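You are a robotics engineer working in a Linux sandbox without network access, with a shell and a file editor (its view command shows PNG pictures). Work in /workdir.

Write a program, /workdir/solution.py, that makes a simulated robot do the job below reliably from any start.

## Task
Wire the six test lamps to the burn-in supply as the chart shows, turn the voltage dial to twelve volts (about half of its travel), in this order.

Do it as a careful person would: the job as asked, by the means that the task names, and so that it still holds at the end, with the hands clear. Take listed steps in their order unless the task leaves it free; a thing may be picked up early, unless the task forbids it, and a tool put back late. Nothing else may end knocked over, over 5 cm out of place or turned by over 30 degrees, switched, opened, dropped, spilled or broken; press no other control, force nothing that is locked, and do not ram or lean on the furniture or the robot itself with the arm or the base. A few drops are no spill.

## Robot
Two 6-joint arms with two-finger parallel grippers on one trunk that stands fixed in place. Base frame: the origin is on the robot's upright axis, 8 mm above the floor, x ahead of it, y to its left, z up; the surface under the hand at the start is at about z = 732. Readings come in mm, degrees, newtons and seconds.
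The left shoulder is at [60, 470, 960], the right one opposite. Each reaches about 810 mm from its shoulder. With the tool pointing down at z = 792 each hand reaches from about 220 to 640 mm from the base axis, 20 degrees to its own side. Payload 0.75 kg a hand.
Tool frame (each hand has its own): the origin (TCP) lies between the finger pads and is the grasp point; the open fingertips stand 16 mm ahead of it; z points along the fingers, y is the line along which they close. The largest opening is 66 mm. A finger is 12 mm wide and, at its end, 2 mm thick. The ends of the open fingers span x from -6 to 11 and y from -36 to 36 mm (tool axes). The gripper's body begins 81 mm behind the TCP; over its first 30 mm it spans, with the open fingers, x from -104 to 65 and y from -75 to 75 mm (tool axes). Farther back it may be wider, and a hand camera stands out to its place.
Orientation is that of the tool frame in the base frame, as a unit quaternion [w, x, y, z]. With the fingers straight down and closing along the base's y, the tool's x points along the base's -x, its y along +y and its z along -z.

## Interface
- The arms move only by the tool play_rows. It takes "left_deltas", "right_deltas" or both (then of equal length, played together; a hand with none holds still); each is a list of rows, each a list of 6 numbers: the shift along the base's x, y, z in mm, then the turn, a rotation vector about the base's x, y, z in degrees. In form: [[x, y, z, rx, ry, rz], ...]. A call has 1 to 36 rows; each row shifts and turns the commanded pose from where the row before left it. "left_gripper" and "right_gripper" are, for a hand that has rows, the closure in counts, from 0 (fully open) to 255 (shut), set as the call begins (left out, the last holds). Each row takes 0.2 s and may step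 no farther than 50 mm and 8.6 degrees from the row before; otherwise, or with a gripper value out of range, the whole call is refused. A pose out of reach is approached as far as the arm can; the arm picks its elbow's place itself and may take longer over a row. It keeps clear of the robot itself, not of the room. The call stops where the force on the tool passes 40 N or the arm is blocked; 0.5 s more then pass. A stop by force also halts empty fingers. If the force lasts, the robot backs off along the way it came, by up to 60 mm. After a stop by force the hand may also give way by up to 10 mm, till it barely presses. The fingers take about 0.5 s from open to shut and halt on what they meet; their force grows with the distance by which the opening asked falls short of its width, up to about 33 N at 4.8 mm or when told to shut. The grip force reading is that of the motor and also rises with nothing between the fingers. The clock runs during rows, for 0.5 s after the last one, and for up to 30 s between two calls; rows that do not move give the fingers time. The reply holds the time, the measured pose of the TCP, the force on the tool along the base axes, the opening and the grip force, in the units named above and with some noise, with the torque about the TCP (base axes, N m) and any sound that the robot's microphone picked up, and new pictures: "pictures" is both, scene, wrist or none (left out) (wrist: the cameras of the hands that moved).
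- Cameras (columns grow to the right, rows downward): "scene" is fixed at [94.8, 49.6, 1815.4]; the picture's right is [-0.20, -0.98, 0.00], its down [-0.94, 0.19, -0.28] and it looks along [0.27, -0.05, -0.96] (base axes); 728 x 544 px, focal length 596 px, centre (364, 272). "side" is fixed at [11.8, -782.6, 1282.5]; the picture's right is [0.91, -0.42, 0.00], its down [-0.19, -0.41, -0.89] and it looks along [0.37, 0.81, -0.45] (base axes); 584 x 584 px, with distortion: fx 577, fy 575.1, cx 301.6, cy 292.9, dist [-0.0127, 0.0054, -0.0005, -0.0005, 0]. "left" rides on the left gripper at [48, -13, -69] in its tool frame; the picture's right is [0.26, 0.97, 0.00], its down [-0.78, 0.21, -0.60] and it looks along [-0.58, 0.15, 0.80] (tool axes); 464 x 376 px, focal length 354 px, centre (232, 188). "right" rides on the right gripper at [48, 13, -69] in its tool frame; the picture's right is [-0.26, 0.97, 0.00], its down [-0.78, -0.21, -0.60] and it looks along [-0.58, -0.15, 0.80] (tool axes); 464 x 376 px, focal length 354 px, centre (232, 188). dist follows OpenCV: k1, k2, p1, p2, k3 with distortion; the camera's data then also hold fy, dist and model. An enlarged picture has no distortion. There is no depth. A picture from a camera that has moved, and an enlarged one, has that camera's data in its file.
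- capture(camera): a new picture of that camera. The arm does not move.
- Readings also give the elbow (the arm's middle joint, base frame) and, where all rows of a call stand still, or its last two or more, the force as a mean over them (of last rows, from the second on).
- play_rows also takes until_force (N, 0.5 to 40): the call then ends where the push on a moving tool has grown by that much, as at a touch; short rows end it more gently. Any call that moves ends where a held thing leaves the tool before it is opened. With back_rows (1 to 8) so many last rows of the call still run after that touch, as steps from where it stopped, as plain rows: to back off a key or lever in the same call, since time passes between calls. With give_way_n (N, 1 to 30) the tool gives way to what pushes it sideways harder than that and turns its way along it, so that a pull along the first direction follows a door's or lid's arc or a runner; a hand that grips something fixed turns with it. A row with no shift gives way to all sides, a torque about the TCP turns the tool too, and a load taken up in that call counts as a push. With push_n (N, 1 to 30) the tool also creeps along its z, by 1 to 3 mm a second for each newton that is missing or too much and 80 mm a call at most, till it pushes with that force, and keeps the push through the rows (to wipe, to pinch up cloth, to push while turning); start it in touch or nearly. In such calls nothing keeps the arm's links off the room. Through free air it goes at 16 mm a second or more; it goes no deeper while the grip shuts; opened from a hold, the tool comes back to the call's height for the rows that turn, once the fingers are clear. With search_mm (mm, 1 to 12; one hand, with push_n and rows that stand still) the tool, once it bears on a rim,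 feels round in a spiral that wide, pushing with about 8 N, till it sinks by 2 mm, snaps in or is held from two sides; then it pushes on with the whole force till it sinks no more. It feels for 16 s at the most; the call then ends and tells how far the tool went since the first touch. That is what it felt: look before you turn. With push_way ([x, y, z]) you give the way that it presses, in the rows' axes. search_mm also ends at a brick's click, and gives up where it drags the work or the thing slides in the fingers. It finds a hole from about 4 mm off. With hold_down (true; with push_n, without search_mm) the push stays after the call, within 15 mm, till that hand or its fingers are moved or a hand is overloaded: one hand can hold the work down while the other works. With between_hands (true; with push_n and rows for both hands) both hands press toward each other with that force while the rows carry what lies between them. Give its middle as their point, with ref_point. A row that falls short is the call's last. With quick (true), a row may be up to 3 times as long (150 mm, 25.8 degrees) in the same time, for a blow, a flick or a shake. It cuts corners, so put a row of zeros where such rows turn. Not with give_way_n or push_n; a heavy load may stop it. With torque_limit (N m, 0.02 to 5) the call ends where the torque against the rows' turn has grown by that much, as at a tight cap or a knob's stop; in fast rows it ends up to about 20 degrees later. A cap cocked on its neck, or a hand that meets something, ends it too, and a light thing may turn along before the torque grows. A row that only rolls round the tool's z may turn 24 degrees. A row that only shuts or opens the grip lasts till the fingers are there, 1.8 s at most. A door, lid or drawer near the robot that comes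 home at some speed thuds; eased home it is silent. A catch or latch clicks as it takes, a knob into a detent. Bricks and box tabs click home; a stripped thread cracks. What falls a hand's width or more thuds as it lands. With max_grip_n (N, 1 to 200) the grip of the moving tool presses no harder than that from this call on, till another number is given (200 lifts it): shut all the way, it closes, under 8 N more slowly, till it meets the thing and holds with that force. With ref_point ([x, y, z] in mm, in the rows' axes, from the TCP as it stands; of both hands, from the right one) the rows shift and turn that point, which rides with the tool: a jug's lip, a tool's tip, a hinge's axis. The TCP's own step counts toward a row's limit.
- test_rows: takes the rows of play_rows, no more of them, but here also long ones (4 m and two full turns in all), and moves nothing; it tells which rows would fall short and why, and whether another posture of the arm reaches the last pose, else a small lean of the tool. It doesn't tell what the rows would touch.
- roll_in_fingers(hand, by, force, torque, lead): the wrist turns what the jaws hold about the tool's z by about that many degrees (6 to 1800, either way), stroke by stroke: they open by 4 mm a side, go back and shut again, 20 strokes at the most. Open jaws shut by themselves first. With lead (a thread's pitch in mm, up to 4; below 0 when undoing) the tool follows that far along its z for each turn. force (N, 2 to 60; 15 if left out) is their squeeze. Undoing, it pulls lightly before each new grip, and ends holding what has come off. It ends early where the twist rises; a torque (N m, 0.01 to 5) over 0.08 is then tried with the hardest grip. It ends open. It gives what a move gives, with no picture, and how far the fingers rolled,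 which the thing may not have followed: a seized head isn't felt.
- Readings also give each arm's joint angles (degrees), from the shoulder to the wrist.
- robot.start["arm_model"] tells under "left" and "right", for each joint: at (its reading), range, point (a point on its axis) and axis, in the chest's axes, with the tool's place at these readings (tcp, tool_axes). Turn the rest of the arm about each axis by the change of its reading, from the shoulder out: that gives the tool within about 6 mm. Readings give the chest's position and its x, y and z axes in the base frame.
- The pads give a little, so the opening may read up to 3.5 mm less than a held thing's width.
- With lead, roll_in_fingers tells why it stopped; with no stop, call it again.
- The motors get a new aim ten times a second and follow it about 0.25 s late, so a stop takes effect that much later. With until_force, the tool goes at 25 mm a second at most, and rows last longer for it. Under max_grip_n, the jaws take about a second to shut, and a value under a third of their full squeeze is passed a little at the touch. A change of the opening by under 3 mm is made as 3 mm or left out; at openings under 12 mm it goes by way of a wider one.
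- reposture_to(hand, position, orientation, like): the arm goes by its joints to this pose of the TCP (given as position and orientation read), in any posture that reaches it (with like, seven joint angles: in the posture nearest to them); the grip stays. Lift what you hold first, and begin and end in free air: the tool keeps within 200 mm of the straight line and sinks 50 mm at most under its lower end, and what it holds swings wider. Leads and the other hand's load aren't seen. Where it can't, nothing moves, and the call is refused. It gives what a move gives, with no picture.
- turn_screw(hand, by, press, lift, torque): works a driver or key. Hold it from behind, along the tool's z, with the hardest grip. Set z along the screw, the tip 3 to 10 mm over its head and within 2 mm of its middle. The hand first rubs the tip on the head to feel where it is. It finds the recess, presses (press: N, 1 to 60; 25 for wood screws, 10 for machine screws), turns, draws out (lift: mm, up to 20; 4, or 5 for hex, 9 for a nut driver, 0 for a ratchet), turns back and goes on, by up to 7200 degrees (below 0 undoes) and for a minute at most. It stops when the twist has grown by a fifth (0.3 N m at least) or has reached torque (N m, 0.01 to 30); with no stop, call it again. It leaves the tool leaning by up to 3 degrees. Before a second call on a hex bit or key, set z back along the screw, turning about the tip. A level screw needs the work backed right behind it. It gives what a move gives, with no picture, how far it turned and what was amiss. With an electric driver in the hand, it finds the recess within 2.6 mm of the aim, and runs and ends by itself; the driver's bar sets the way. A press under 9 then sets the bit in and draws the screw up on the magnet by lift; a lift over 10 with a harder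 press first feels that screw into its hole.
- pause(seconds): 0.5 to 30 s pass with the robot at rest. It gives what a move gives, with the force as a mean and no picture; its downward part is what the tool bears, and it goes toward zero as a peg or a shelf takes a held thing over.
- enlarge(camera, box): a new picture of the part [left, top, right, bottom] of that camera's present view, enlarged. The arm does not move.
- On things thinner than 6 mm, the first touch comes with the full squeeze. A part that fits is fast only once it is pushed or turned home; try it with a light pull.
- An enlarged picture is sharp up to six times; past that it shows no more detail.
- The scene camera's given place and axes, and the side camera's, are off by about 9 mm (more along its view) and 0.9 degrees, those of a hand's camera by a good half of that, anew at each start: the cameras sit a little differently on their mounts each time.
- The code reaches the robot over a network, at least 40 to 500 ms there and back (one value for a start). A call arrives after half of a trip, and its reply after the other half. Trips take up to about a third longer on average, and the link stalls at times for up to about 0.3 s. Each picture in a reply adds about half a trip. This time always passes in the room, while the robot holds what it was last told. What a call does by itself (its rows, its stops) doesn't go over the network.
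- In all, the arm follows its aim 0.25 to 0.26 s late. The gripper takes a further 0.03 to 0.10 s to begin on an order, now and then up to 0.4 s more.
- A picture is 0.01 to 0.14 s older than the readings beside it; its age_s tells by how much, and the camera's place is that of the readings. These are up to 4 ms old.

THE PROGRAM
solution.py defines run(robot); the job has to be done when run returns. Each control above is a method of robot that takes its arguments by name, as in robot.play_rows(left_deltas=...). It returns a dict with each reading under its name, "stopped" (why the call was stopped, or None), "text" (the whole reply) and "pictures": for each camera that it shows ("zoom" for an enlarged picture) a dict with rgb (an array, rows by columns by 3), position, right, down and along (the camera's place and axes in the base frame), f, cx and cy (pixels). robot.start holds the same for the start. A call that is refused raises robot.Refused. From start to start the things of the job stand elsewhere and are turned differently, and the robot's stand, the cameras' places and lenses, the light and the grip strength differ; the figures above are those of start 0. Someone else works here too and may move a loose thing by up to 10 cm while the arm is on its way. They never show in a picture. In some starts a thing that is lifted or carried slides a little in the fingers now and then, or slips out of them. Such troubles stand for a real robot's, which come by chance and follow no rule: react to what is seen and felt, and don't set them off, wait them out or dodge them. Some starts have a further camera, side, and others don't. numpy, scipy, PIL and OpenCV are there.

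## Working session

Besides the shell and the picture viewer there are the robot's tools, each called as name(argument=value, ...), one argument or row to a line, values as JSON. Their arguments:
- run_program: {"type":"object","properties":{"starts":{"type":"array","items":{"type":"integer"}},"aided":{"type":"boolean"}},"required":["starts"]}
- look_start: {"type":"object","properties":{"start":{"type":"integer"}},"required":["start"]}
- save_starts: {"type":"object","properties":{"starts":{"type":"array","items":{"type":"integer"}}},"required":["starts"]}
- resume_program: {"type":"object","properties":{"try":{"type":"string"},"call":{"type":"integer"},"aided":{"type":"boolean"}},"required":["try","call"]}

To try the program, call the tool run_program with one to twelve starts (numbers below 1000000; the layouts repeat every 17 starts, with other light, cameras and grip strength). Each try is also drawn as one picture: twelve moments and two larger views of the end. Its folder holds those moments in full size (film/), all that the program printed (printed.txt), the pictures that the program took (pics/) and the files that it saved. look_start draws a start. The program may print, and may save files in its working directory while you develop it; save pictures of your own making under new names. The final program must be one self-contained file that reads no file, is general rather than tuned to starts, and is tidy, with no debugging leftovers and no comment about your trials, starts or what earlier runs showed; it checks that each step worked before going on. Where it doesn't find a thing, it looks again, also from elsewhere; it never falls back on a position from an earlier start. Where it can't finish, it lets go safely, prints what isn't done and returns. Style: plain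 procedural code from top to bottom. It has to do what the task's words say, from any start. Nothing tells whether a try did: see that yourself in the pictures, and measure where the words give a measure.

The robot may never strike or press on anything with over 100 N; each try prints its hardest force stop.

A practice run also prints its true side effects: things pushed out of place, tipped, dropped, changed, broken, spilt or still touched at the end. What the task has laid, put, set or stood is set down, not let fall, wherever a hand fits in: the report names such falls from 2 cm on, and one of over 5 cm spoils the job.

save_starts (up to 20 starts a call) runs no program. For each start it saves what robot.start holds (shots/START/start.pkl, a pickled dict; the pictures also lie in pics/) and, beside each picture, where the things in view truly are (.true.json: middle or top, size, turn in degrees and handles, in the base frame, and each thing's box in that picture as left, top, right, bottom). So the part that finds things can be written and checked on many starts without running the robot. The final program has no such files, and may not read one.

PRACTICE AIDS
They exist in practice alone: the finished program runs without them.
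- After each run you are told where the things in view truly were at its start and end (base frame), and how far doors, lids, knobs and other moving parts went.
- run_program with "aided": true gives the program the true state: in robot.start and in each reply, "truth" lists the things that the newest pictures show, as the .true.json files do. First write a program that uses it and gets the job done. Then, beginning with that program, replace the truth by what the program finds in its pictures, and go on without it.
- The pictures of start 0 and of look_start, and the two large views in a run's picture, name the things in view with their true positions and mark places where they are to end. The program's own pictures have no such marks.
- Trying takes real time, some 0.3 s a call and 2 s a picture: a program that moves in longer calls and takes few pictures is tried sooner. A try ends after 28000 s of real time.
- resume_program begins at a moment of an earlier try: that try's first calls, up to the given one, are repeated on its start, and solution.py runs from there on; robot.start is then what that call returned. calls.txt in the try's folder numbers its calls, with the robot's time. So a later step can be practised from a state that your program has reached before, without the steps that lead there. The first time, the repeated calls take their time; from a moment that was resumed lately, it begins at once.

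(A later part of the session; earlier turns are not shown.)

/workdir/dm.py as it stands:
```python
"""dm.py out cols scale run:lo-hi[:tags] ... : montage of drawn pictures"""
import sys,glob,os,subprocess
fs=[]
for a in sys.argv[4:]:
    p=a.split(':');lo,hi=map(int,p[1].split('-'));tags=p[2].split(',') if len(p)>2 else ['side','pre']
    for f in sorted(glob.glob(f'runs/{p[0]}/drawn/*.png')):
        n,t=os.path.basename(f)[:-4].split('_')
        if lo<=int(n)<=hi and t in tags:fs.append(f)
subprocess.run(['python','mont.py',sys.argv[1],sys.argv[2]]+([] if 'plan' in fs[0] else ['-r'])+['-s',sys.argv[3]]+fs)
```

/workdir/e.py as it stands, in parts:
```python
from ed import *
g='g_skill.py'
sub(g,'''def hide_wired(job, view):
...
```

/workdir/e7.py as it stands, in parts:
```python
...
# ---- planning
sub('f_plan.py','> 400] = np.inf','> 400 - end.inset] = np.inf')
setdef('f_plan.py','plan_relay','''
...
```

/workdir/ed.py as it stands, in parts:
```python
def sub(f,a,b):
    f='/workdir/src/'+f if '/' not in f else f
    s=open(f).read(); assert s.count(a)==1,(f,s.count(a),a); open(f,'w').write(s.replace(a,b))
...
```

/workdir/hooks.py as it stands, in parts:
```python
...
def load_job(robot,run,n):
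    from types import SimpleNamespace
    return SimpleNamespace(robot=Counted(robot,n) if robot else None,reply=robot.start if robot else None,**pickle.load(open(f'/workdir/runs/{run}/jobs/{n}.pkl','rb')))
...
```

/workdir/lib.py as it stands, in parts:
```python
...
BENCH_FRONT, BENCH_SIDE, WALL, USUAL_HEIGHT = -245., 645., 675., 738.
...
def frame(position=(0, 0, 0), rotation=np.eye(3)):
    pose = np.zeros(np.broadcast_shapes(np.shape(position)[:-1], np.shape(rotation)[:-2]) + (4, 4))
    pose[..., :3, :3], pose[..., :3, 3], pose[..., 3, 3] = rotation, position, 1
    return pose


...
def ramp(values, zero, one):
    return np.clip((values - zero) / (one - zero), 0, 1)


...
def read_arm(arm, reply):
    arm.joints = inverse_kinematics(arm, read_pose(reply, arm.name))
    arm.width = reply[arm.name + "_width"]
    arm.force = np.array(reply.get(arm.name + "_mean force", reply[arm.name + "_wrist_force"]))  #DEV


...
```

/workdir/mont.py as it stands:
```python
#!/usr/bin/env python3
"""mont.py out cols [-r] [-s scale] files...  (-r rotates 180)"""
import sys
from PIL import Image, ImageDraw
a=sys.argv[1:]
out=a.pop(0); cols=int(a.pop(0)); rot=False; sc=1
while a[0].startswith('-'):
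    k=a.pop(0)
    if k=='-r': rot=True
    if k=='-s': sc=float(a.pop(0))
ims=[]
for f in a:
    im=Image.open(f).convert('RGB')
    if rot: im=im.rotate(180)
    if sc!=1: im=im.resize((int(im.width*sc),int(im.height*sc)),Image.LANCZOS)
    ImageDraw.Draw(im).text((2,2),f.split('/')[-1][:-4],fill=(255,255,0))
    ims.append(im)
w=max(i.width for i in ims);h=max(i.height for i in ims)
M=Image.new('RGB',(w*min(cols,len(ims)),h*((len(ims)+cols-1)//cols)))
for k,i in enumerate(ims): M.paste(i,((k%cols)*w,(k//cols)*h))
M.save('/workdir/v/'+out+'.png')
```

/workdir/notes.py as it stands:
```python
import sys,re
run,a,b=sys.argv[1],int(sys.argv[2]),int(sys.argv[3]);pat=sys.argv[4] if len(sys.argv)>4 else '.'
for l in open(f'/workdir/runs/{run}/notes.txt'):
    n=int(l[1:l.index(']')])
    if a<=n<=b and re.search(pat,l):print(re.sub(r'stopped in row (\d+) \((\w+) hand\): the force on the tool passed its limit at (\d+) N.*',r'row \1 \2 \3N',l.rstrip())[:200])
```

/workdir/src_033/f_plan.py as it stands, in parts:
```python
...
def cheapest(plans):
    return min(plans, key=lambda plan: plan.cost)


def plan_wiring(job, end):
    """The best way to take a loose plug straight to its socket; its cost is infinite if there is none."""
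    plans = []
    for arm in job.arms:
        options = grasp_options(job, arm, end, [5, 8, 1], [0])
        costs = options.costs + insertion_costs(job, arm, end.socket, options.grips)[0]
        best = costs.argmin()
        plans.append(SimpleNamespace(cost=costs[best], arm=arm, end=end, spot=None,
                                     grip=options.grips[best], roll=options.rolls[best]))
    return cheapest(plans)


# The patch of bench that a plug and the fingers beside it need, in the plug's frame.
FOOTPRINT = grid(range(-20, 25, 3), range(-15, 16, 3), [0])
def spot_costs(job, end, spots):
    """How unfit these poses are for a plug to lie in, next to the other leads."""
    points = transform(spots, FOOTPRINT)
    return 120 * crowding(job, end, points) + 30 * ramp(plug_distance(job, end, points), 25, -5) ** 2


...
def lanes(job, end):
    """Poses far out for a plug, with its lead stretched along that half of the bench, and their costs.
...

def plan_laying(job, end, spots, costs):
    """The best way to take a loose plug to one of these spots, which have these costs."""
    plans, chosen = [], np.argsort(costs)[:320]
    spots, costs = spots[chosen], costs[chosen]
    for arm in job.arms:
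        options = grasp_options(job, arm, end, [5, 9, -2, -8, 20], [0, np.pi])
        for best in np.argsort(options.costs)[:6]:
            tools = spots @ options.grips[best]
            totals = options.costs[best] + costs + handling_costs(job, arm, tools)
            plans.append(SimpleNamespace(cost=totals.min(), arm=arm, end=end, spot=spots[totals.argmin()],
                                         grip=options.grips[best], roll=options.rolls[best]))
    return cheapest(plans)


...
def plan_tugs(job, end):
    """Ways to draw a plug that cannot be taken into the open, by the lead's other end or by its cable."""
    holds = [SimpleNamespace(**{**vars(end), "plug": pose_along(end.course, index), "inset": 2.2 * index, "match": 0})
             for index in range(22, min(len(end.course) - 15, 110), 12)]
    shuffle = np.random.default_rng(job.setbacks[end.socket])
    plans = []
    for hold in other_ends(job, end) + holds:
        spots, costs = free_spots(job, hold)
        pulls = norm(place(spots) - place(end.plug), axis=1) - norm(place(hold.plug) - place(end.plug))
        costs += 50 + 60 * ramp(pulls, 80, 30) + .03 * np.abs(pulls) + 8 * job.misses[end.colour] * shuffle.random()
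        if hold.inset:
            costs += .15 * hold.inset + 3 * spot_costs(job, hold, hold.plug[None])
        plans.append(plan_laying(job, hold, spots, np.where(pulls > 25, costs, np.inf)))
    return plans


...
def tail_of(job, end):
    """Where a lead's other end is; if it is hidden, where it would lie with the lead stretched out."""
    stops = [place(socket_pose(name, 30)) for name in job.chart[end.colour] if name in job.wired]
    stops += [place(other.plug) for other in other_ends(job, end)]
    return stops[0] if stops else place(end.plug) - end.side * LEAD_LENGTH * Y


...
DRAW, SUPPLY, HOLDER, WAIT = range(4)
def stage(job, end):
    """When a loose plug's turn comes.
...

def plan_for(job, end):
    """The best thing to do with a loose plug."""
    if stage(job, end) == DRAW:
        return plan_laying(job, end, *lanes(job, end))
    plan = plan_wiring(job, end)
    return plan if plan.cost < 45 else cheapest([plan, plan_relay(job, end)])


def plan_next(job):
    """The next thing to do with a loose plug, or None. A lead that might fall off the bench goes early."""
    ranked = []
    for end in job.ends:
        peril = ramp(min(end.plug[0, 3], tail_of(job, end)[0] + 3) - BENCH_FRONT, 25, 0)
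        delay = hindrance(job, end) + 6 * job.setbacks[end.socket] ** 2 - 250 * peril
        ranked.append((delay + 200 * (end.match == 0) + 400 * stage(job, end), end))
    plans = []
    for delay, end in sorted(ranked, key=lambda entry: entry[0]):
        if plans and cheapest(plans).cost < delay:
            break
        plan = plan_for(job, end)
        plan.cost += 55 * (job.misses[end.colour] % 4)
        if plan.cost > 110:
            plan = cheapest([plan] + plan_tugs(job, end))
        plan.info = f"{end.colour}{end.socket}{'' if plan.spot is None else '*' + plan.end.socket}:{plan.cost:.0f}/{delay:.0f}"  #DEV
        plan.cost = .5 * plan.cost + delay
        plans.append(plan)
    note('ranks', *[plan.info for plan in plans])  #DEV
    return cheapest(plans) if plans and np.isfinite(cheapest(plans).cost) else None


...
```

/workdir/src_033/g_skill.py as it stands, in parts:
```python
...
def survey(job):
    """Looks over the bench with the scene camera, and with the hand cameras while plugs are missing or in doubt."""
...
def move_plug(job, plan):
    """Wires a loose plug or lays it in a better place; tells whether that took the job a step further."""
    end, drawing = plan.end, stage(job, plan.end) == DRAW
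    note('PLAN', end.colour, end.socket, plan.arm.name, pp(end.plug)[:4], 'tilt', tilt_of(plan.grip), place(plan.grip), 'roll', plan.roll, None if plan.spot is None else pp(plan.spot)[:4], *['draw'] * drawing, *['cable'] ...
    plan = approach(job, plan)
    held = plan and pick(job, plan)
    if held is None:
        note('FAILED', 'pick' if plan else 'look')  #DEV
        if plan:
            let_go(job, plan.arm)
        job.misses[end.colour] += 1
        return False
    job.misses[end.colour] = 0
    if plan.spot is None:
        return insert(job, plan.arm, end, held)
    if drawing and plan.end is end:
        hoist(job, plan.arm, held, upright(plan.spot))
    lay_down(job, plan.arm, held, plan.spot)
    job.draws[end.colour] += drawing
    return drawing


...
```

run_program(
  starts=[123,140,141,158,125,142,144,161,150,167,109,111],
)

```text
start 123: the program ran to its end; ended at 1319 s after 672 calls; force stops 1, the hardest at 40 N; side effects: none; picture: runs/033_start123/film.png
truly, at the start (base frame, mm): red lead middle [306.0, 64.0, 751.0]; red plug middle [275.0, 313.0, 754.0], turned -78.0 degrees; red plug middle [336.0, -185.0, 754.0], turned -57.0 degrees; yellow lead middle [256.0, -132.0, 751.0]; yellow plug middle [234.0, 119.0, 754.0], turned -58.0 degrees; yellow plug middle [278.0, -383.0, 754.0], turned -52.0 degrees; blue lead middle [390.0, -29.0, 751.0]; blue plug middle [412.0, 222.0, 754.0], turned -81.0 degrees; blue plug middle [368.0, -280.0, 754.0], turned -95.0 degrees; white lead middle [351.0, -101.0, 751.0]; white plug middle [273.0, 132.0, 754.0], turned -76.0 degrees; white plug middle [401.0, -344.0, 754.0], turned -14.0 degrees; green lead middle [368.0, 119.0, 751.0]; green plug middle [350.0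, 370.0, 754.0], turned -72.0 degrees; green plug middle [387.0, -132.0, 755.0], turned -85.0 degrees; black lead middle [276.0, -2.0, 751.0]
truly, at the end (base frame, mm): red lead middle [337.0, 249.0, 767.0]; red plug middle [432.0, 411.0, 793.0], turned 96.0 degrees; red plug middle [436.0, 84.0, 792.0], turned 160.0 degrees; yellow lead middle [331.0, 155.0, 768.0]; yellow plug middle [433.0, 316.0, 793.0], turned 100.0 degrees; yellow plug middle [439.0, 0.0, 793.0], turned 94.0 degrees; blue lead middle [306.0, 168.0, 770.0]; blue plug middle [435.0, 221.0, 793.0], turned -169.0 degrees; blue plug middle [437.0, 126.0, 793.0], turned -165.0 degrees; white lead middle [339.0, -110.0, 767.0]; white plug middle [437.0, 42.0, 792.0], turned -73.0 degrees; white plug middle [441.0, -179.0, 793.0], turned -88.0 degrees; green lead middle [319.0, -159.0, 769.0]; green plug middle [440.0, -84.0, 793.0], turned 36.0 degrees; green plug middle [444.0, -274.0, 793.0], turned 162.0 degrees; black lead middle [339.0, -209.0, 769.0]
651234CEABDF 1 click
The six lamps are wired as the chart shows, and the dial stands at twelve volts.

start 140: the program ran to its end; ended at 1177 s after 624 calls; force stops 0; side effects: none; picture: runs/033_start140/film.png
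truly, at the start (base frame, mm): red lead middle [306.0, 64.0, 739.0]; red plug middle [275.0, 313.0, 742.0], turned -79.0 degrees; red plug middle [336.0, -185.0, 742.0], turned -58.0 degrees; yellow lead middle [256.0, -132.0, 739.0]; yellow plug middle [234.0, 119.0, 742.0], turned -58.0 degrees; yellow plug middle [278.0, -383.0, 742.0], turned -52.0 degrees; blue lead middle [390.0, -29.0, 739.0]; blue plug middle [412.0, 222.0, 742.0], turned -91.0 degrees; blue plug middle [368.0, -280.0, 743.0], turned -95.0 degrees; white lead middle [351.0, -101.0, 740.0]; white plug middle [273.0, 131.0, 742.0], turned -80.0 degrees; white plug middle [401.0, -344.0, 742.0], turned 9.0 degrees; green lead middle [368.0, 119.0, 739.0]; green plug middle [350.0, 370.0, 742.0], turned -77.0 degrees; green plug middle [387.0, -132.0, 743.0], turned -85.0 degrees; black lead middle [276.0, -2.0, 739.0]
truly, at the end (base frame, mm): red lead middle [333.0, 244.0, 756.0]; red plug middle [432.0, 411.0, 781.0], turned 91.0 degrees; red plug middle [437.0, 85.0, 781.0], turned 64.0 degrees; yellow lead middle [333.0, 157.0, 754.0]; yellow plug middle [433.0, 316.0, 781.0], turned 92.0 degrees; yellow plug middle [439.0, 1.0, 781.0], turned 93.0 degrees; blue lead middle [307.0, 164.0, 757.0]; blue plug middle [435.0, 221.0, 781.0], turned 168.0 degrees; blue plug middle [437.0, 126.0, 781.0], turned 115.0 degrees; white lead middle [331.0, -97.0, 758.0]; white plug middle [437.0, 42.0, 781.0], turned 89.0 degrees; white plug middle [441.0, -179.0, 781.0], turned -51.0 degrees; green lead middle [328.0, -213.0, 756.0]; green plug middle [440.0, -84.0, 781.0], turned -10.0 degrees; green plug middle [442.0, -274.0, 781.0], turned -78.0 degrees; black lead middle [337.0, -204.0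, 757.0]
651243CDEFBA 0 click
The six lamps are wired as the chart shows, and the dial stands at twelve volts.

start 141: the program ran to its end; ended at 1429 s after 718 calls; force stops 0; side effects: none; picture: runs/033_start141/film.png
truly, at the start (base frame, mm): red lead middle [328.0, 139.0, 736.0]; red plug middle [336.0, 390.0, 739.0], turned -47.0 degrees; red plug middle [315.0, -113.0, 739.0], turned -102.0 degrees; yellow lead middle [222.0, 18.0, 735.0]; yellow plug middle [259.0, 267.0, 739.0], turned -72.0 degrees; yellow plug middle [184.0, -231.0, 739.0], turned -65.0 degrees; blue lead middle [399.0, 25.0, 735.0]; blue plug middle [425.0, 271.0, 739.0], turned -68.0 degrees; blue plug middle [366.0, -220.0, 739.0], turned -128.0 degrees; white lead middle [267.0, -32.0, 735.0]; white plug middle [289.0, 219.0, 739.0], turned -89.0 degrees; white plug middle [244.0, -283.0, 739.0], turned -56.0 degrees; green lead middle [388.0, 75.0, 736.0]; green plug middle [411.0, 324.0, 739.0], turned -113.0 degrees; green plug middle [404.0, -172.0, 739.0], turned -57.0 degrees; black lead middle [313.0, 42.0, 736.0]
truly, at the end (base frame, mm): red lead middle [343.0, 272.0, 753.0]; red plug middle [461.0, 423.0, 778.0], turned 84.0 degrees; red plug middle [426.0, 98.0, 777.0], turned 83.0 degrees; yellow lead middle [330.0, 183.0, 751.0]; yellow plug middle [451.0, 328.0, 778.0], turned 88.0 degrees; yellow plug middle [417.0, 15.0, 777.0], turned -163.0 degrees; blue lead middle [307.0, 198.0, 754.0]; blue plug middle [440.0, 234.0, 777.0], turned -142.0 degrees; blue plug middle [431.0, 140.0, 777.0], turned -176.0 degrees; white lead middle [288.0, -43.0, 753.0]; white plug middle [422.0, 56.0, 777.0], turned -63.0 degrees; white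 plug middle [398.0, -164.0, 777.0], turned -156.0 degrees; green lead middle [274.0, -159.0, 752.0]; green plug middle [409.0, -69.0, 777.0], turned 42.0 degrees; green plug middle [388.0, -258.0, 777.0], turned -88.0 degrees; black lead middle [293.0, -181.0, 751.0]
165423CDEFBA 0 click
The six lamps are wired as the chart shows, and the dial stands at twelve volts.

start 158: the program ran to its end; ended at 1972 s after 981 calls; force stops 1, the hardest at 40 N; side effects: none; picture: runs/033_start158/film.png
truly, at the start (base frame, mm): red lead middle [328.0, 138.0, 737.0]; red plug middle [336.0, 390.0, 740.0], turned -47.0 degrees; red plug middle [315.0, -113.0, 740.0], turned -102.0 degrees; yellow lead middle [222.0, 18.0, 736.0]; yellow plug middle [259.0, 267.0, 740.0], turned -72.0 degrees; blue lead middle [399.0, 24.0, 736.0]; blue plug middle [426.0, 271.0, 740.0], turned -68.0 degrees; blue plug middle [366.0, -220.0, 740.0], turned -128.0 degrees; white lead middle [267.0, -32.0, 736.0]; white plug middle [289.0, 219.0, 740.0], turned -89.0 degrees; white plug middle [244.0, -283.0, 740.0], turned -56.0 degrees; green lead middle [388.0, 75.0, 737.0]; green plug middle [412.0, 324.0, 740.0], turned -113.0 degrees; green plug middle [403.0, -172.0, 740.0], turned -57.0 degrees; black lead middle [313.0, 42.0, 737.0]; black plug middle [308.0, 291.0, 740.0], turned -19.0 degrees
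truly, at the end (base frame, mm): red lead middle [344.0, 270.0, 755.0]; red plug middle [461.0, 423.0, 779.0], turned 84.0 degrees; red plug middle [427.0, 98.0, 779.0], turned 84.0 degrees; yellow lead middle [331.0, 185.0, 751.0]; yellow plug middle [450.0, 328.0, 779.0], turned 86.0 degrees; yellow plug middle [418.0, 14.0, 778.0], turned 121.0 degrees; blue lead middle [307.0, 197.0, 755.0]; blue plug middle [441.0, 234.0, 779.0], turned 173.0 degrees; blue plug middle [431.0, 139.0, 778.0], turned -151.0 degrees; white lead middle [289.0, -45.0, 753.0]; white plug middle [422.0, 56.0, 779.0], turned 77.0 degrees; white plug middle [399.0, -164.0, 779.0], turned 77.0 degrees; green lead middle [214.0, -166.0, 27.0]; green plug middle [224.0, -54.0, 57.0], turned -55.0 degrees; green plug middle [187.0, -45.0, 50.0], turned 144.0 degrees; black lead middle [294.0, -181.0, 754.0]
15243CDFBA 33 thud, thud
Not done: wiring the lamps, setting the dial to twelve volts, making sure that the lamps are still wired
Sockets without their plug: E 6

start 125: the program ran to its end; ended at 1279 s after 671 calls; force stops 0; side effects: none; picture: runs/033_start125/film.png
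truly, at the start (base frame, mm): red lead middle [353.0, 161.0, 742.0]; red plug middle [383.0, 411.0, 746.0], turned -113.0 degrees; red plug middle [322.0, -89.0, 746.0], turned -58.0 degrees; yellow lead middle [228.0, -70.0, 742.0]; yellow plug middle [244.0, 181.0, 746.0], turned -67.0 degrees; yellow plug middle [212.0, -322.0, 746.0], turned -60.0 degrees; blue lead middle [399.0, 23.0, 742.0]; blue plug middle [415.0, 275.0, 746.0], turned -77.0 degrees; blue plug middle [384.0, -228.0, 746.0], turned -79.0 degrees; white lead middle [251.0, -7.0, 742.0]; white plug middle [277.0, 244.0, 746.0], turned -93.0 degrees; white plug middle [225.0, -257.0, 746.0], turned -58.0 degrees; green lead middle [361.0, 66.0, 742.0]; green plug middle [383.0, 317.0, 746.0], turned -128.0 degrees; green plug middle [338.0, -185.0, 746.0], turned -49.0 degrees; black lead middle [289.0, -58.0, 742.0]
truly, at the end (base frame, mm): red lead middle [335.0, 264.0, 759.0]; red plug middle [451.0, 419.0, 785.0], turned 85.0 degrees; red plug middle [422.0, 94.0, 785.0], turned -177.0 degrees; yellow lead middle [323.0, 174.0, 764.0]; yellow plug middle [443.0, 324.0, 785.0], turned 93.0 degrees; yellow plug middle [414.0, 10.0, 785.0], turned 87.0 degrees; blue lead middle [316.0, 228.0, 760.0]; blue plug middle [434.0, 230.0, 785.0], turned -42.0 degrees; blue plug middle [427.0, 135.0, 784.0], turned 123.0 degrees; white lead middle [287.0, -50.0, 761.0]; white plug middle [419.0, 51.0, 784.0], turned -19.0 degrees; white plug middle [400.0, -169.0, 785.0], turned -69.0 degrees; green lead middle [275.0, -165.0, 760.0]; green plug middle [408.0, -74.0, 785.0], turned 54.0 degrees; green plug middle [391.0, -263.0, 785.0], turned -29.0 degrees; black lead middle [296.0, -188.0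, 760.0]
651243CDEBAF 0 click
The six lamps are wired as the chart shows, and the dial stands at twelve volts.

start 142: the program ran to its end; ended at 1254 s after 652 calls; force stops 1, the hardest at 40 N; side effects: none; picture: runs/033_start142/film.png
truly, at the start (base frame, mm): red lead middle [353.0, 161.0, 735.0]; red plug middle [383.0, 411.0, 739.0], turned -113.0 degrees; red plug middle [322.0, -89.0, 739.0], turned -58.0 degrees; yellow lead middle [228.0, -70.0, 735.0]; yellow plug middle [244.0, 181.0, 739.0], turned -67.0 degrees; yellow plug middle [212.0, -322.0, 739.0], turned -60.0 degrees; blue lead middle [399.0, 24.0, 735.0]; blue plug middle [414.0, 275.0, 739.0], turned -77.0 degrees; blue plug middle [384.0, -228.0, 739.0], turned -79.0 degrees; white lead middle [251.0, -7.0, 735.0]; white plug middle [277.0, 244.0, 739.0], turned -93.0 degrees; white plug middle [225.0, -257.0, 739.0], turned -58.0 degrees; green lead middle [361.0, 66.0, 735.0]; green plug middle [383.0, 317.0, 739.0], turned -128.0 degrees; green plug middle [338.0, -185.0, 739.0], turned -49.0 degrees; black lead middle [289.0, -58.0, 735.0]
truly, at the end (base frame, mm): red lead middle [336.0, 266.0, 751.0]; red plug middle [451.0, 419.0, 777.0], turned 82.0 degrees; red plug middle [422.0, 94.0, 777.0], turned 168.0 degrees; yellow lead middle [324.0, 175.0, 753.0]; yellow plug middle [443.0, 324.0, 778.0], turned 88.0 degrees; yellow plug middle [415.0, 10.0, 777.0], turned 88.0 degrees; blue lead middle [301.0, 188.0, 753.0]; blue plug middle [434.0, 230.0, 777.0], turned 84.0 degrees; blue plug middle [425.0, 135.0, 777.0], turned 162.0 degrees; white lead middle [287.0, -50.0, 753.0]; white plug middle [418.0, 52.0, 777.0], turned 36.0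 degrees; white plug middle [399.0, -168.0, 777.0], turned 85.0 degrees; green lead middle [275.0, -166.0, 753.0]; green plug middle [408.0, -74.0, 777.0], turned -77.0 degrees; green plug middle [391.0, -263.0, 777.0], turned 88.0 degrees; black lead middle [296.0, -189.0, 752.0]
651243CDEFBA 1 click
The six lamps are wired as the chart shows, and the dial stands at twelve volts.

start 144: the program ran to its end; ended at 1903 s after 748 calls; force stops 0; side effects: none; picture: runs/033_start144/film.png
truly, at the start (base frame, mm): red lead middle [401.0, 124.0, 753.0]; red plug middle [374.0, 372.0, 755.0], turned -123.0 degrees; red plug middle [425.0, -125.0, 768.0], turned 2.0 degrees; yellow lead middle [284.0, 24.0, 751.0]; yellow plug middle [279.0, 276.0, 755.0], turned -62.0 degrees; yellow plug middle [290.0, -228.0, 755.0], turned -55.0 degrees; blue lead middle [468.0, 51.0, 751.0]; blue plug middle [470.0, 303.0, 755.0], turned -74.0 degrees; blue plug middle [465.0, -201.0, 755.0], turned -76.0 degrees; white lead middle [320.0, 51.0, 751.0]; white plug middle [308.0, 302.0, 755.0], turned -81.0 degrees; white plug middle [333.0, -201.0, 755.0], turned -48.0 degrees; green lead middle [420.0, 136.0, 751.0]; green plug middle [422.0, 388.0, 755.0], turned -90.0 degrees; green plug middle [417.0, -115.0, 755.0], turned 10.0 degrees; black lead middle [401.0, -17.0, 753.0]
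truly, at the end (base frame, mm): red lead middle [381.0, 305.0, 767.0]; red plug middle [478.0, 472.0, 793.0], turned 14.0 degrees; red plug middle [484.0, 145.0, 793.0], turned 173.0 degrees; yellow lead middle [378.0, 216.0, 767.0]; yellow plug middle [481.0, 377.0, 793.0], turned 91.0 degrees; yellow plug middle [486.0, 61.0, 792.0], turned 107.0 degrees; blue lead middle [354.0, 225.0, 768.0]; blue plug middle [482.0, 282.0, 793.0], turned 10.0 degrees; blue plug middle [484.0, 187.0, 793.0], turned -123.0 degrees; white lead middle [366.0, -12.0, 769.0]; white plug middle [485.0, 103.0, 793.0], turned 6.0 degrees; white plug middle [491.0, -118.0, 793.0], turned -110.0 degrees; green lead middle [366.0, -128.0, 768.0]; green plug middle [489.0, -23.0, 793.0], turned 95.0 degrees; green plug middle [493.0, -213.0, 793.0], turned -103.0 degrees; black lead middle [390.0, -148.0, 768.0]
165423DEFCAB 0 click
The six lamps are wired as the chart shows, and the dial stands at twelve volts.

start 161: the program ran to its end; ended at 1372 s after 706 calls; force stops 0; side effects: none; picture: runs/033_start161/film.png
truly, at the start (base frame, mm): red lead middle [351.0, 123.0, 738.0]; red plug middle [324.0, 371.0, 739.0], turned -123.0 degrees; red plug middle [375.0, -126.0, 752.0], turned 2.0 degrees; yellow lead middle [234.0, 23.0, 735.0]; yellow plug middle [229.0, 275.0, 739.0], turned -62.0 degrees; yellow plug middle [240.0, -229.0, 739.0], turned -55.0 degrees; blue lead middle [418.0, 50.0, 735.0]; blue plug middle [420.0, 302.0, 739.0], turned -74.0 degrees; blue plug middle [415.0, -202.0, 739.0], turned -76.0 degrees; white lead middle [271.0, 50.0, 735.0]; white plug middle [258.0, 301.0, 739.0], turned -81.0 degrees; white plug middle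 [283.0, -202.0, 739.0], turned -48.0 degrees; green lead middle [370.0, 135.0, 735.0]; green plug middle [373.0, 387.0, 739.0], turned -90.0 degrees; green plug middle [367.0, -117.0, 739.0], turned 10.0 degrees; black lead middle [351.0, -18.0, 737.0]
truly, at the end (base frame, mm): red lead middle [336.0, 300.0, 755.0]; red plug middle [427.0, 471.0, 777.0], turned 91.0 degrees; red plug middle [435.0, 144.0, 777.0], turned 91.0 degrees; yellow lead middle [330.0, 227.0, 751.0]; yellow plug middle [431.0, 376.0, 777.0], turned 90.0 degrees; yellow plug middle [436.0, 60.0, 777.0], turned 172.0 degrees; blue lead middle [331.0, 265.0, 751.0]; blue plug middle [433.0, 281.0, 777.0], turned 87.0 degrees; blue plug middle [434.0, 186.0, 777.0], turned -127.0 degrees; white lead middle [316.0, -13.0, 753.0]; white plug middle [436.0, 102.0, 777.0], turned -35.0 degrees; white plug middle [440.0, -119.0, 777.0], turned -146.0 degrees; green lead middle [316.0, -129.0, 753.0]; green plug middle [439.0, -24.0, 778.0], turned 99.0 degrees; green plug middle [442.0, -214.0, 777.0], turned 25.0 degrees; black lead middle [340.0, -150.0, 752.0]
612543DEFCAB 0 click
The six lamps are wired as the chart shows, and the dial stands at twelve volts.

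start 150: the program ran to its end; ended at 1204 s after 629 calls; force stops 0; side effects: none; picture: runs/033_start150/film.png
truly, at the start (base frame, mm): red lead middle [359.0, 158.0, 741.0]; red plug middle [341.0, 409.0, 744.0], turned -101.0 degrees; red plug middle [377.0, -93.0, 744.0], turned -44.0 degrees; yellow lead middle [318.0, -23.0, 742.0]; yellow plug middle [275.0, 223.0, 744.0], turned 19.0 degrees; yellow plug middle [346.0, -272.0, 744.0], turned -128.0 degrees; blue lead middle [416.0, 42.0, 741.0]; blue plug middle [428.0, 288.0, 744.0], turned -114.0 degrees; blue plug middle [402.0, -206.0, 744.0], turned -64.0 degrees; white lead middle [299.0, 9.0, 741.0]; white plug middle [304.0, 253.0, 744.0], turned -118.0 degrees; white plug middle [291.0, -239.0, 744.0], turned -49.0 degrees; green lead middle [416.0, 110.0, 742.0]; green plug middle [380.0, 359.0, 744.0], turned -170.0 degrees; green plug middle [462.0, -137.0, 744.0], turned 46.0 degrees; black lead middle [330.0, 92.0, 741.0]
truly, at the end (base frame, mm): red lead middle [343.0, 332.0, 757.0]; red plug middle [433.0, 503.0, 783.0], turned 93.0 degrees; red plug middle [455.0, 177.0, 783.0], turned 90.0 degrees; yellow lead middle [343.0, 242.0, 763.0]; yellow plug middle [439.0, 408.0, 783.0], turned 90.0 degrees; yellow plug middle [460.0, 93.0, 783.0], turned 174.0 degrees; blue lead middle [329.0, 294.0, 758.0]; blue plug middle [446.0, 314.0, 783.0], turned -72.0 degrees; blue plug middle [452.0, 219.0, 783.0], turned 81.0 degrees; white lead middle [343.0, 14.0, 758.0]; white plug middle [458.0, 135.0, 783.0], turned 3.0 degrees; white plug middle [471.0, -85.0, 783.0], turned -14.0 degrees; green lead middle [348.0, -99.0, 758.0]; green plug middle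 [466.0, 9.0, 783.0], turned 92.0 degrees; green plug middle [478.0, -180.0, 783.0], turned -48.0 degrees; black lead middle [371.0, -121.0, 757.0]
126534CBDEFA 0 click
The six lamps are wired as the chart shows, and the dial stands at twelve volts.

start 167: the program ran to its end; ended at 1305 s after 677 calls; force stops 2, the hardest at 40 N; side effects: none; picture: runs/033_start167/film.png
truly, at the start (base frame, mm): red lead middle [359.0, 158.0, 748.0]; red plug middle [341.0, 409.0, 752.0], turned -101.0 degrees; red plug middle [377.0, -94.0, 752.0], turned -44.0 degrees; yellow lead middle [318.0, -23.0, 750.0]; yellow plug middle [275.0, 223.0, 752.0], turned 19.0 degrees; yellow plug middle [346.0, -272.0, 752.0], turned -128.0 degrees; blue lead middle [416.0, 42.0, 748.0]; blue plug middle [428.0, 288.0, 752.0], turned -114.0 degrees; blue plug middle [402.0, -206.0, 752.0], turned -64.0 degrees; white lead middle [299.0, 9.0, 748.0]; white plug middle [304.0, 253.0, 752.0], turned -118.0 degrees; white plug middle [291.0, -239.0, 752.0], turned -49.0 degrees; green lead middle [416.0, 110.0, 749.0]; green plug middle [380.0, 359.0, 752.0], turned -170.0 degrees; green plug middle [462.0, -137.0, 752.0], turned 46.0 degrees; black lead middle [330.0, 92.0, 748.0]
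truly, at the end (base frame, mm): red lead middle [343.0, 332.0, 764.0]; red plug middle [433.0, 503.0, 791.0], turned 94.0 degrees; red plug middle [455.0, 177.0, 790.0], turned 128.0 degrees; yellow lead middle [344.0, 242.0, 769.0]; yellow plug middle [440.0, 408.0, 791.0], turned 96.0 degrees; yellow plug middle [459.0, 93.0, 790.0], turned -157.0 degrees; blue lead middle [330.0, 295.0, 766.0]; blue plug middle [446.0, 314.0, 790.0], turned -21.0 degrees; blue plug middle [452.0, 219.0, 790.0], turned 141.0 degrees; white lead middle [342.0, 14.0, 766.0]; white plug middle [457.0, 135.0, 790.0], turned -46.0 degrees; white plug middle [472.0, -85.0, 791.0], turned -49.0 degrees; green lead middle [348.0, -100.0, 766.0]; green plug middle [466.0, 9.0, 791.0], turned 95.0 degrees; green plug middle [478.0, -180.0, 790.0], turned -97.0 degrees; black lead middle [372.0, -120.0, 765.0]
126543DEFCBA 0 click
The six lamps are wired as the chart shows, and the dial stands at twelve volts.

start 109: the program ran to its end; ended at 1413 s after 721 calls; force stops 1, the hardest at 40 N; side effects: none; picture: runs/033_start109/film.png
truly, at the start (base frame, mm): red lead middle [366.0, 87.0, 746.0]; red plug middle [362.0, 339.0, 750.0], turned -113.0 degrees; red plug middle [371.0, -165.0, 750.0], turned 78.0 degrees; yellow lead middle [277.0, -74.0, 746.0]; yellow plug middle [278.0, 178.0, 750.0], turned -64.0 degrees; yellow plug middle [275.0, -325.0, 750.0], turned -57.0 degrees; blue lead middle [413.0, 18.0, 746.0]; blue plug middle [424.0, 269.0, 750.0], turned 37.0 degrees; blue plug middle [403.0, -234.0, 750.0], turned -79.0 degrees; white lead middle [322.0, -100.0, 746.0]; white plug middle [313.0, 151.0, 750.0], turned -81.0 degrees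; white plug middle [331.0, -352.0, 750.0], turned -48.0 degrees; green lead middle [396.0, 109.0, 746.0]; green plug middle [401.0, 361.0, 750.0], turned 20.0 degrees; green plug middle [373.0, -140.0, 761.0], turned 91.0 degrees; black lead middle [345.0, 4.0, 746.0]
truly, at the end (base frame, mm): red lead middle [359.0, 264.0, 762.0]; red plug middle [454.0, 433.0, 788.0], turned 93.0 degrees; red plug middle [466.0, 106.0, 788.0], turned 147.0 degrees; yellow lead middle [356.0, 174.0, 767.0]; yellow plug middle [457.0, 338.0, 789.0], turned 97.0 degrees; yellow plug middle [467.0, 22.0, 788.0], turned -164.0 degrees; blue lead middle [345.0, 229.0, 763.0]; blue plug middle [461.0, 243.0, 788.0], turned 59.0 degrees; blue plug middle [464.0, 148.0, 788.0], turned -121.0 degrees; white lead middle [348.0, -54.0, 765.0]; white plug middle [466.0, 64.0, 789.0], turned 174.0 degrees; white plug middle [475.0, -157.0, 788.0], turned -90.0 degrees; green lead middle [350.0, -169.0, 764.0]; green plug middle [470.0, -62.0, 788.0], turned 31.0 degrees; green plug middle [478.0, -252.0, 789.0], turned -33.0 degrees; black lead middle [375.0, -189.0, 762.0]
126543DCEBAF 0 click
The six lamps are wired as the chart shows, and the dial stands at twelve volts.

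start 111: the program ran to its end; ended at 1364 s after 691 calls; force stops 0; side effects: none; picture: runs/033_start111/film.png
truly, at the start (base frame, mm): red lead middle [324.0, 14.0, 753.0]; red plug middle [323.0, 265.0, 756.0], turned -104.0 degrees; red plug middle [326.0, -238.0, 756.0], turned -47.0 degrees; yellow lead middle [241.0, -51.0, 753.0]; yellow plug middle [256.0, 200.0, 756.0], turned -67.0 degrees; yellow plug middle [226.0, -302.0, 756.0], turned -60.0 degrees; blue lead middle [421.0, 10.0, 753.0]; blue plug middle [428.0, 262.0, 756.0], turned -75.0 degrees; blue plug middle [414.0, -242.0, 756.0], turned -77.0 degrees; white lead middle [277.0, -155.0, 753.0]; white plug middle [306.0, 95.0, 757.0], turned -104.0 degrees; white plug middle [257.0, -406.0, 756.0], turned 67.0 degrees; green lead middle [375.0, 49.0, 753.0]; green plug middle [368.0, 301.0, 756.0], turned -83.0 degrees; green plug middle [381.0, -203.0, 756.0], turned -50.0 degrees; black lead middle [296.0, -76.0, 753.0]
truly, at the end (base frame, mm): red lead middle [337.0, 190.0, 769.0]; red plug middle [443.0, 353.0, 795.0], turned 89.0 degrees; red plug middle [434.0, 26.0, 795.0], turned 170.0 degrees; yellow lead middle [330.0, 100.0, 776.0]; yellow plug middle [441.0, 258.0, 795.0], turned -65.0 degrees; yellow plug middle [433.0, -58.0, 795.0], turned 87.0 degrees; blue lead middle [317.0, 150.0, 770.0]; blue plug middle [438.0, 163.0, 795.0], turned -26.0 degrees; blue plug middle [435.0, 68.0, 795.0], turned -169.0 degrees; white lead middle [308.0, -127.0, 771.0]; white plug middle [433.0, -17.0, 795.0], turned 85.0 degrees; white plug middle [428.0, -237.0, 795.0], turned -42.0 degrees; green lead middle [303.0, -242.0, 770.0]; green plug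 middle [430.0, -142.0, 795.0], turned 3.0 degrees; green plug middle [426.0, -332.0, 795.0], turned 85.0 degrees; black lead middle [326.0, -263.0, 769.0]
651234CBADEF 0 click
The six lamps are wired as the chart shows, and the dial stands at twelve volts.
```

```bash
cd /workdir && python notes.py 033_start158 28 260 'survey|ranks|PLAN|FAILED|hoist|STOP|stray|traced|weak' | cut -c1-170; grep -E "thud" runs/033_start158/texts.txt | cut -c1-200; ls runs/033_start158/drawn | grep plan | head -12
```

```text
[33] survey  missing 0 3
[33] ranks yellowB*B:27/0 greenE*6:79/0 whiteD*D:20/0
[33] PLAN white D right [-157.5 -336.7 6.5 -89.5] tilt 20.00 [-3.7 0. -3.6] roll -14 [-145. -520. 9. -88.] draw
[46] hoist [90.] [120.] [0.] 22.35 11.70 [-162.3 -25.3 9. ]
[56] survey  missing 0 3
[56] ranks yellowB*B:27/0 greenE*6:79/0
[56] PLAN yellow B left [-200.6 214.3 6.5 88.1] tilt 20.00 [-3.7 0. -3.6] roll 14 [-95. 520. 6.5 90. ] draw
[68] hoist [90.] [-80.] [0.] 14.26 11.70 [-95. 25. 6.5]
[78] survey  missing 0 3
[78] ranks greenE*E:81/0 redA*A:29/20 blueC*C:59/20 blackF*F:22/20
[78] PLAN black F right [-113. -256.6 6.5 -88.6] tilt 15.00 [-3.9 0. -4. ] roll 0 [ -65. -550. 6.5 -88. ] draw
[91] hoist [90.] [120.] [0.] 19.72 11.70 [-82.3 -55.3 6.5]
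[101] survey  missing 0 3
[101] ranks redA*A:10/0
[101] PLAN red A left [-116.2 203.4 6.5 42.7] tilt 20.00 [-3.7 0. -3.6] roll 0 [-145. 550. 6.5 90. ] draw
[113] hoist [90.] [-80.] [0.] 13.87 11.70 [-145. 55. 6.5]
[123] survey  missing 0 3
[123] ranks greenE*E:78/0 blueC*C:56/20
[123] PLAN green E right [ -15.4 -165. 4. -76. ] tilt 20.00 [-3.7 0. -3.6] roll 21 [-105. -300. 6.5 -60. ] draw cable rev
[136] hoist [80.] [120.] [60.] 36.72 2.30 [-352.5 128.7 6.5]
[161] weak green 0.67 [-227.2 -267. 6.5 121. ]
[162] survey  missing 0 13
[162] ranks blueC*C:17/0
[162] PLAN blue C left [-34.9 235.4 6.5 89.5] tilt 10.00 [-4.2 0. -4.4] roll -21 [-55. 570. 6.5 90. ] draw rev
[174] hoist [90.] [-80.] [0.] 13.24 12.10 [-55. 75. 6.5]
[199] weak green 0.62 [-227.5 -269.9 6.5 121.1]
[200] survey  missing 0 13
[200] ranks whiteD*D:41/50
[200] PLAN white D right [-149.9 -525.8 6.5 -83.5] tilt 20.00 [-3.7 0. -3.6] roll -28 [-105. -520. 6.5 -96. ] draw
[213] hoist [90.] [120.] [0.] 28.15 12.10 [-53.3 -27.7 6.5]
[239] survey  missing 2 13 thud, thud
[239] ranks whiteD*D:11/60
[239] PLAN white D right [-108. -526.3 6.5 -94.8] tilt 15.00 [-3.9 0. -4. ] roll 0 [-145. -520. 9. -88.] draw
[253] hoist [90.] [120.] [0.] 25.27 11.70 [-162.3 -25.3 9. ]
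[211] ['heard: thud, thud']
0033_plan.png
0056_plan.png
0078_plan.png
0101_plan.png
0123_plan.png
0162_plan.png
0200_plan.png
0239_plan.png
0279_plan.png
0331_plan.png
0385_plan.png
0438_plan.png
```

```bash
cd /workdir && python dm.py p158 1 1 033_start158:100-200:plan
```

```text
(no output)
```

View /workdir/v/p158.png

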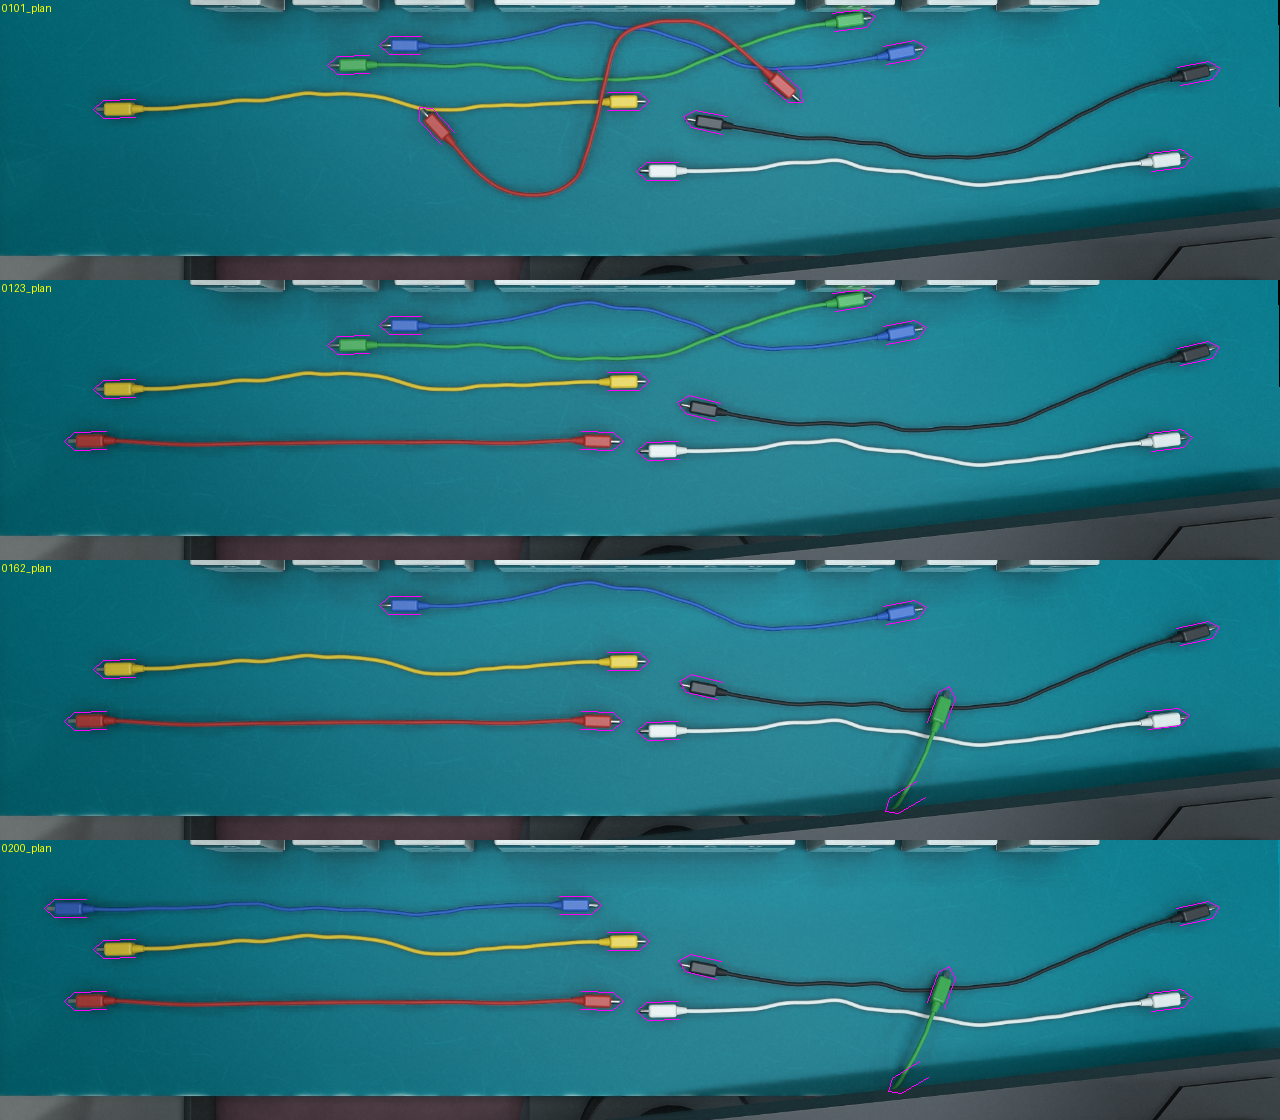

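```bash
cd /workdir && python - <<'E'
from ed import *
sub('f_plan.py',"""        plans.append(SimpleNamespace(cost=costs[best], arm=arm, end=end, spot=None,
""","""        plans.append(SimpleNamespace(cost=costs[best], arm=arm, end=end, spot=None, drawing=False,
""")
sub('f_plan.py','''def plan_laying(job, end, spots, costs):
    """The best way to take a loose plug to one of these spots, which have these costs."""
''','''def plan_laying(job, end, spots, costs, drawing=False):
    """The best way to take a loose plug to one of these spots, which have these costs; if `drawing`, to a lane."""
''')
sub('f_plan.py',"""                                         grip=options.grips[best], roll=options.rolls[best]))
    return cheapest(plans)


def plan_relay""","""                                         drawing=drawing, grip=options.grips[best], roll=options.rolls[best]))
    return cheapest(plans)


def plan_relay""")
sub('f_plan.py',"return plan_laying(job, end, *lanes(job, end))","return plan_laying(job, end, *lanes(job, end), drawing=True)")
sub('f_plan.py',"""            costs += .15 * hold.inset + 3 * spot_costs(job, hold, hold.plug[None])
""","""            costs += .15 * hold.inset + 3 * spot_costs(job, hold, hold.plug[None])
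            costs += spot_costs(job, hold, spots @ frame(50 * X))
""")
sub('f_plan.py','''def plan_for(job, end):''','''def peril(job, end):
    """How near this plug's lead is to falling, from 0 to 1. If it ends short by the edge, the rest hangs over."""
    margin = min(end.plug[0, 3], tail_of(job, end)[0] + 3) - BENCH_FRONT
    return ramp(margin - 35 * (len(end.course) < 160), 25, 0)


def plan_for(job, end):''')
sub('f_plan.py',"""        peril = ramp(min(end.plug[0, 3], tail_of(job, end)[0] + 3) - BENCH_FRONT, 25, 0)
""","")
sub('f_plan.py',"- 250 * peril\n","- 250 * peril(job, end)\n")
sub('g_skill.py',"end, drawing = plan.end, stage(job, plan.end) == DRAW","end, drawing = plan.end, plan.drawing")
sub('g_skill.py',"    if drawing and plan.end is end:\n","    if drawing:\n")
E
grep -h "draw cable" runs/02[4578]_*/notes.txt runs/033*/notes.txt | cut -c1-150
cat > x8.py <<'E'


def run(robot):
    t = robot.start['time_s']
    RUN = open('/workdir/RUN').read().strip()
    n = min((abs(float(l.split()[1]) - t), int(l.split()[0])) for l in open(f'/workdir/runs/{RUN}/calls.txt') if l[0].isdigit())[1]
    n = min((int(f[:-4]) for f in os.listdir(f'/workdir/runs/{RUN}/jobs')), key=lambda k: abs(k - n))
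    job = load_job(robot, RUN, n)
    for a in job.arms: read_arm(a, robot.start)
    while len(job.wired) < 1 and sum(job.setbacks.values()) < 10:
        survey(job)
        plan = plan_next(job)
        if plan.spot is None: break
        if not move_plug(job, plan):
            job.setbacks[plan.end.socket] += 1
    print(n, job.setbacks, job.sounds)
E
echo 033_start158 > RUN; python build.py x8.py; ls runs/033_start158/jobs | sort -n | head -9 | tr '\n' ' '
```

```text
[123] PLAN green E right [ -27.8 -117. 4. -67.4] tilt 15.00 [-3.9 0. -4. ] roll 21 [-125. -340. 6.5 -60. ] draw cable
[123] PLAN green E right [ -15.4 -165. 4. -76. ] tilt 20.00 [-3.7 0. -3.6] roll 21 [-105. -300. 6.5 -60. ] draw cable rev
30.pkl 53.pkl 75.pkl 98.pkl 120.pkl 143.pkl 181.pkl 220.pkl 260.pkl 
```

resume_program(
  try="033_start158",
  call=120,
)

```text
start 158: the program ran to its end; ended at 585 s after 115 calls; force stops 0; side effects: none; picture: runs/034_start158/film.png
truly, at the start (base frame, mm): red lead middle [328.0, 138.0, 737.0]; red plug middle [336.0, 390.0, 740.0], turned -47.0 degrees; red plug middle [315.0, -113.0, 740.0], turned -102.0 degrees; yellow lead middle [222.0, 18.0, 736.0]; yellow plug middle [259.0, 267.0, 740.0], turned -72.0 degrees; blue lead middle [399.0, 24.0, 736.0]; blue plug middle [426.0, 271.0, 740.0], turned -68.0 degrees; blue plug middle [366.0, -220.0, 740.0], turned -128.0 degrees; white lead middle [267.0, -32.0, 736.0]; white plug middle [289.0, 219.0, 740.0], turned -89.0 degrees; white plug middle [244.0, -283.0, 740.0], turned -56.0 degrees; green lead middle [388.0, 75.0, 737.0]; green plug middle [412.0, 324.0, 740.0], turned -113.0 degrees; green plug middle [403.0, -172.0, 740.0], turned -57.0 degrees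; black lead middle [313.0, 42.0, 737.0]; black plug middle [308.0, 291.0, 740.0], turned -19.0 degrees
truly, at the end (base frame, mm): red lead middle [316.0, 344.0, 739.0]; red plug middle [344.0, 594.0, 740.0], turned 174.0 degrees; red plug middle [290.0, 92.0, 740.0], turned -7.0 degrees; yellow lead middle [373.0, 310.0, 736.0]; yellow plug middle [393.0, 561.0, 740.0], turned 91.0 degrees; yellow plug middle [347.0, 60.0, 740.0], turned 76.0 degrees; blue lead middle [413.0, 355.0, 736.0]; blue plug middle [437.0, 605.0, 740.0], turned 76.0 degrees; blue plug middle [390.0, 104.0, 740.0], turned 23.0 degrees; white lead middle [246.0, -221.0, 736.0]; white plug middle [274.0, 28.0, 740.0], turned 96.0 degrees; white plug middle [231.0, -471.0, 740.0], turned 52.0 degrees; green lead middle [308.0, -275.0, 737.0]; green plug middle [352.0, -27.0, 740.0], turned -83.0 degrees; green plug middle [270.0, -524.0, 740.0], turned -84.0 degrees; black lead middle [282.0, -264.0, 736.0]
120 Counter({'6': 1})
```

```bash
cd /workdir && python notes.py 034_start158 28 260 'survey|ranks|PLAN|FAILED|STOP|stray|traced|weak' | cut -c1-170; python dm.py p158 1 .8 034_start158:100-300:plan
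```

```text
[125] survey  missing 0 3
[125] ranks greenE*6:78/0 blueC*C:56/20
[125] PLAN green 6 left [-54.5 287. 6.5 90.6] tilt 10.00 [-4.2 0. -4.4] roll -14 [-125. 360. 6.5 60. ]
[144] survey  missing 0 3
[144] ranks blueC*C:17/20
[144] PLAN blue C left [-34.9 235.4 6.5 89.5] tilt 10.00 [-4.2 0. -4.4] roll -21 [-55. 570. 6.5 90. ] draw rev
[167] survey  missing 0 3
[167] ranks greenE*E:20/0
[167] PLAN green E right [ -43.6 -116.9 6.5 -63. ] tilt 20.00 [-3.7 0. -3.6] roll 7 [-105. -570. 6.5 -94. ] draw
[189] survey  missing 0 3
[189] ranks greenE*E:18/30
[189] PLAN green E right [-108.5 -571.4 6.5 -94.7] tilt 25.00 [-3.5 0. -3.1] roll 0 [-105. -570. 6.5 -94. ] draw
[212] survey  missing 0 3
[212] ranks greenE*E:18/60
[212] PLAN green E right [-108.3 -571.9 6.5 -94.2] tilt 25.00 [-3.5 0. -3.1] roll 0 [-105. -570. 6.5 -94. ] draw
[235] survey  missing 0 3
[235] ranks blue1:10/417
```

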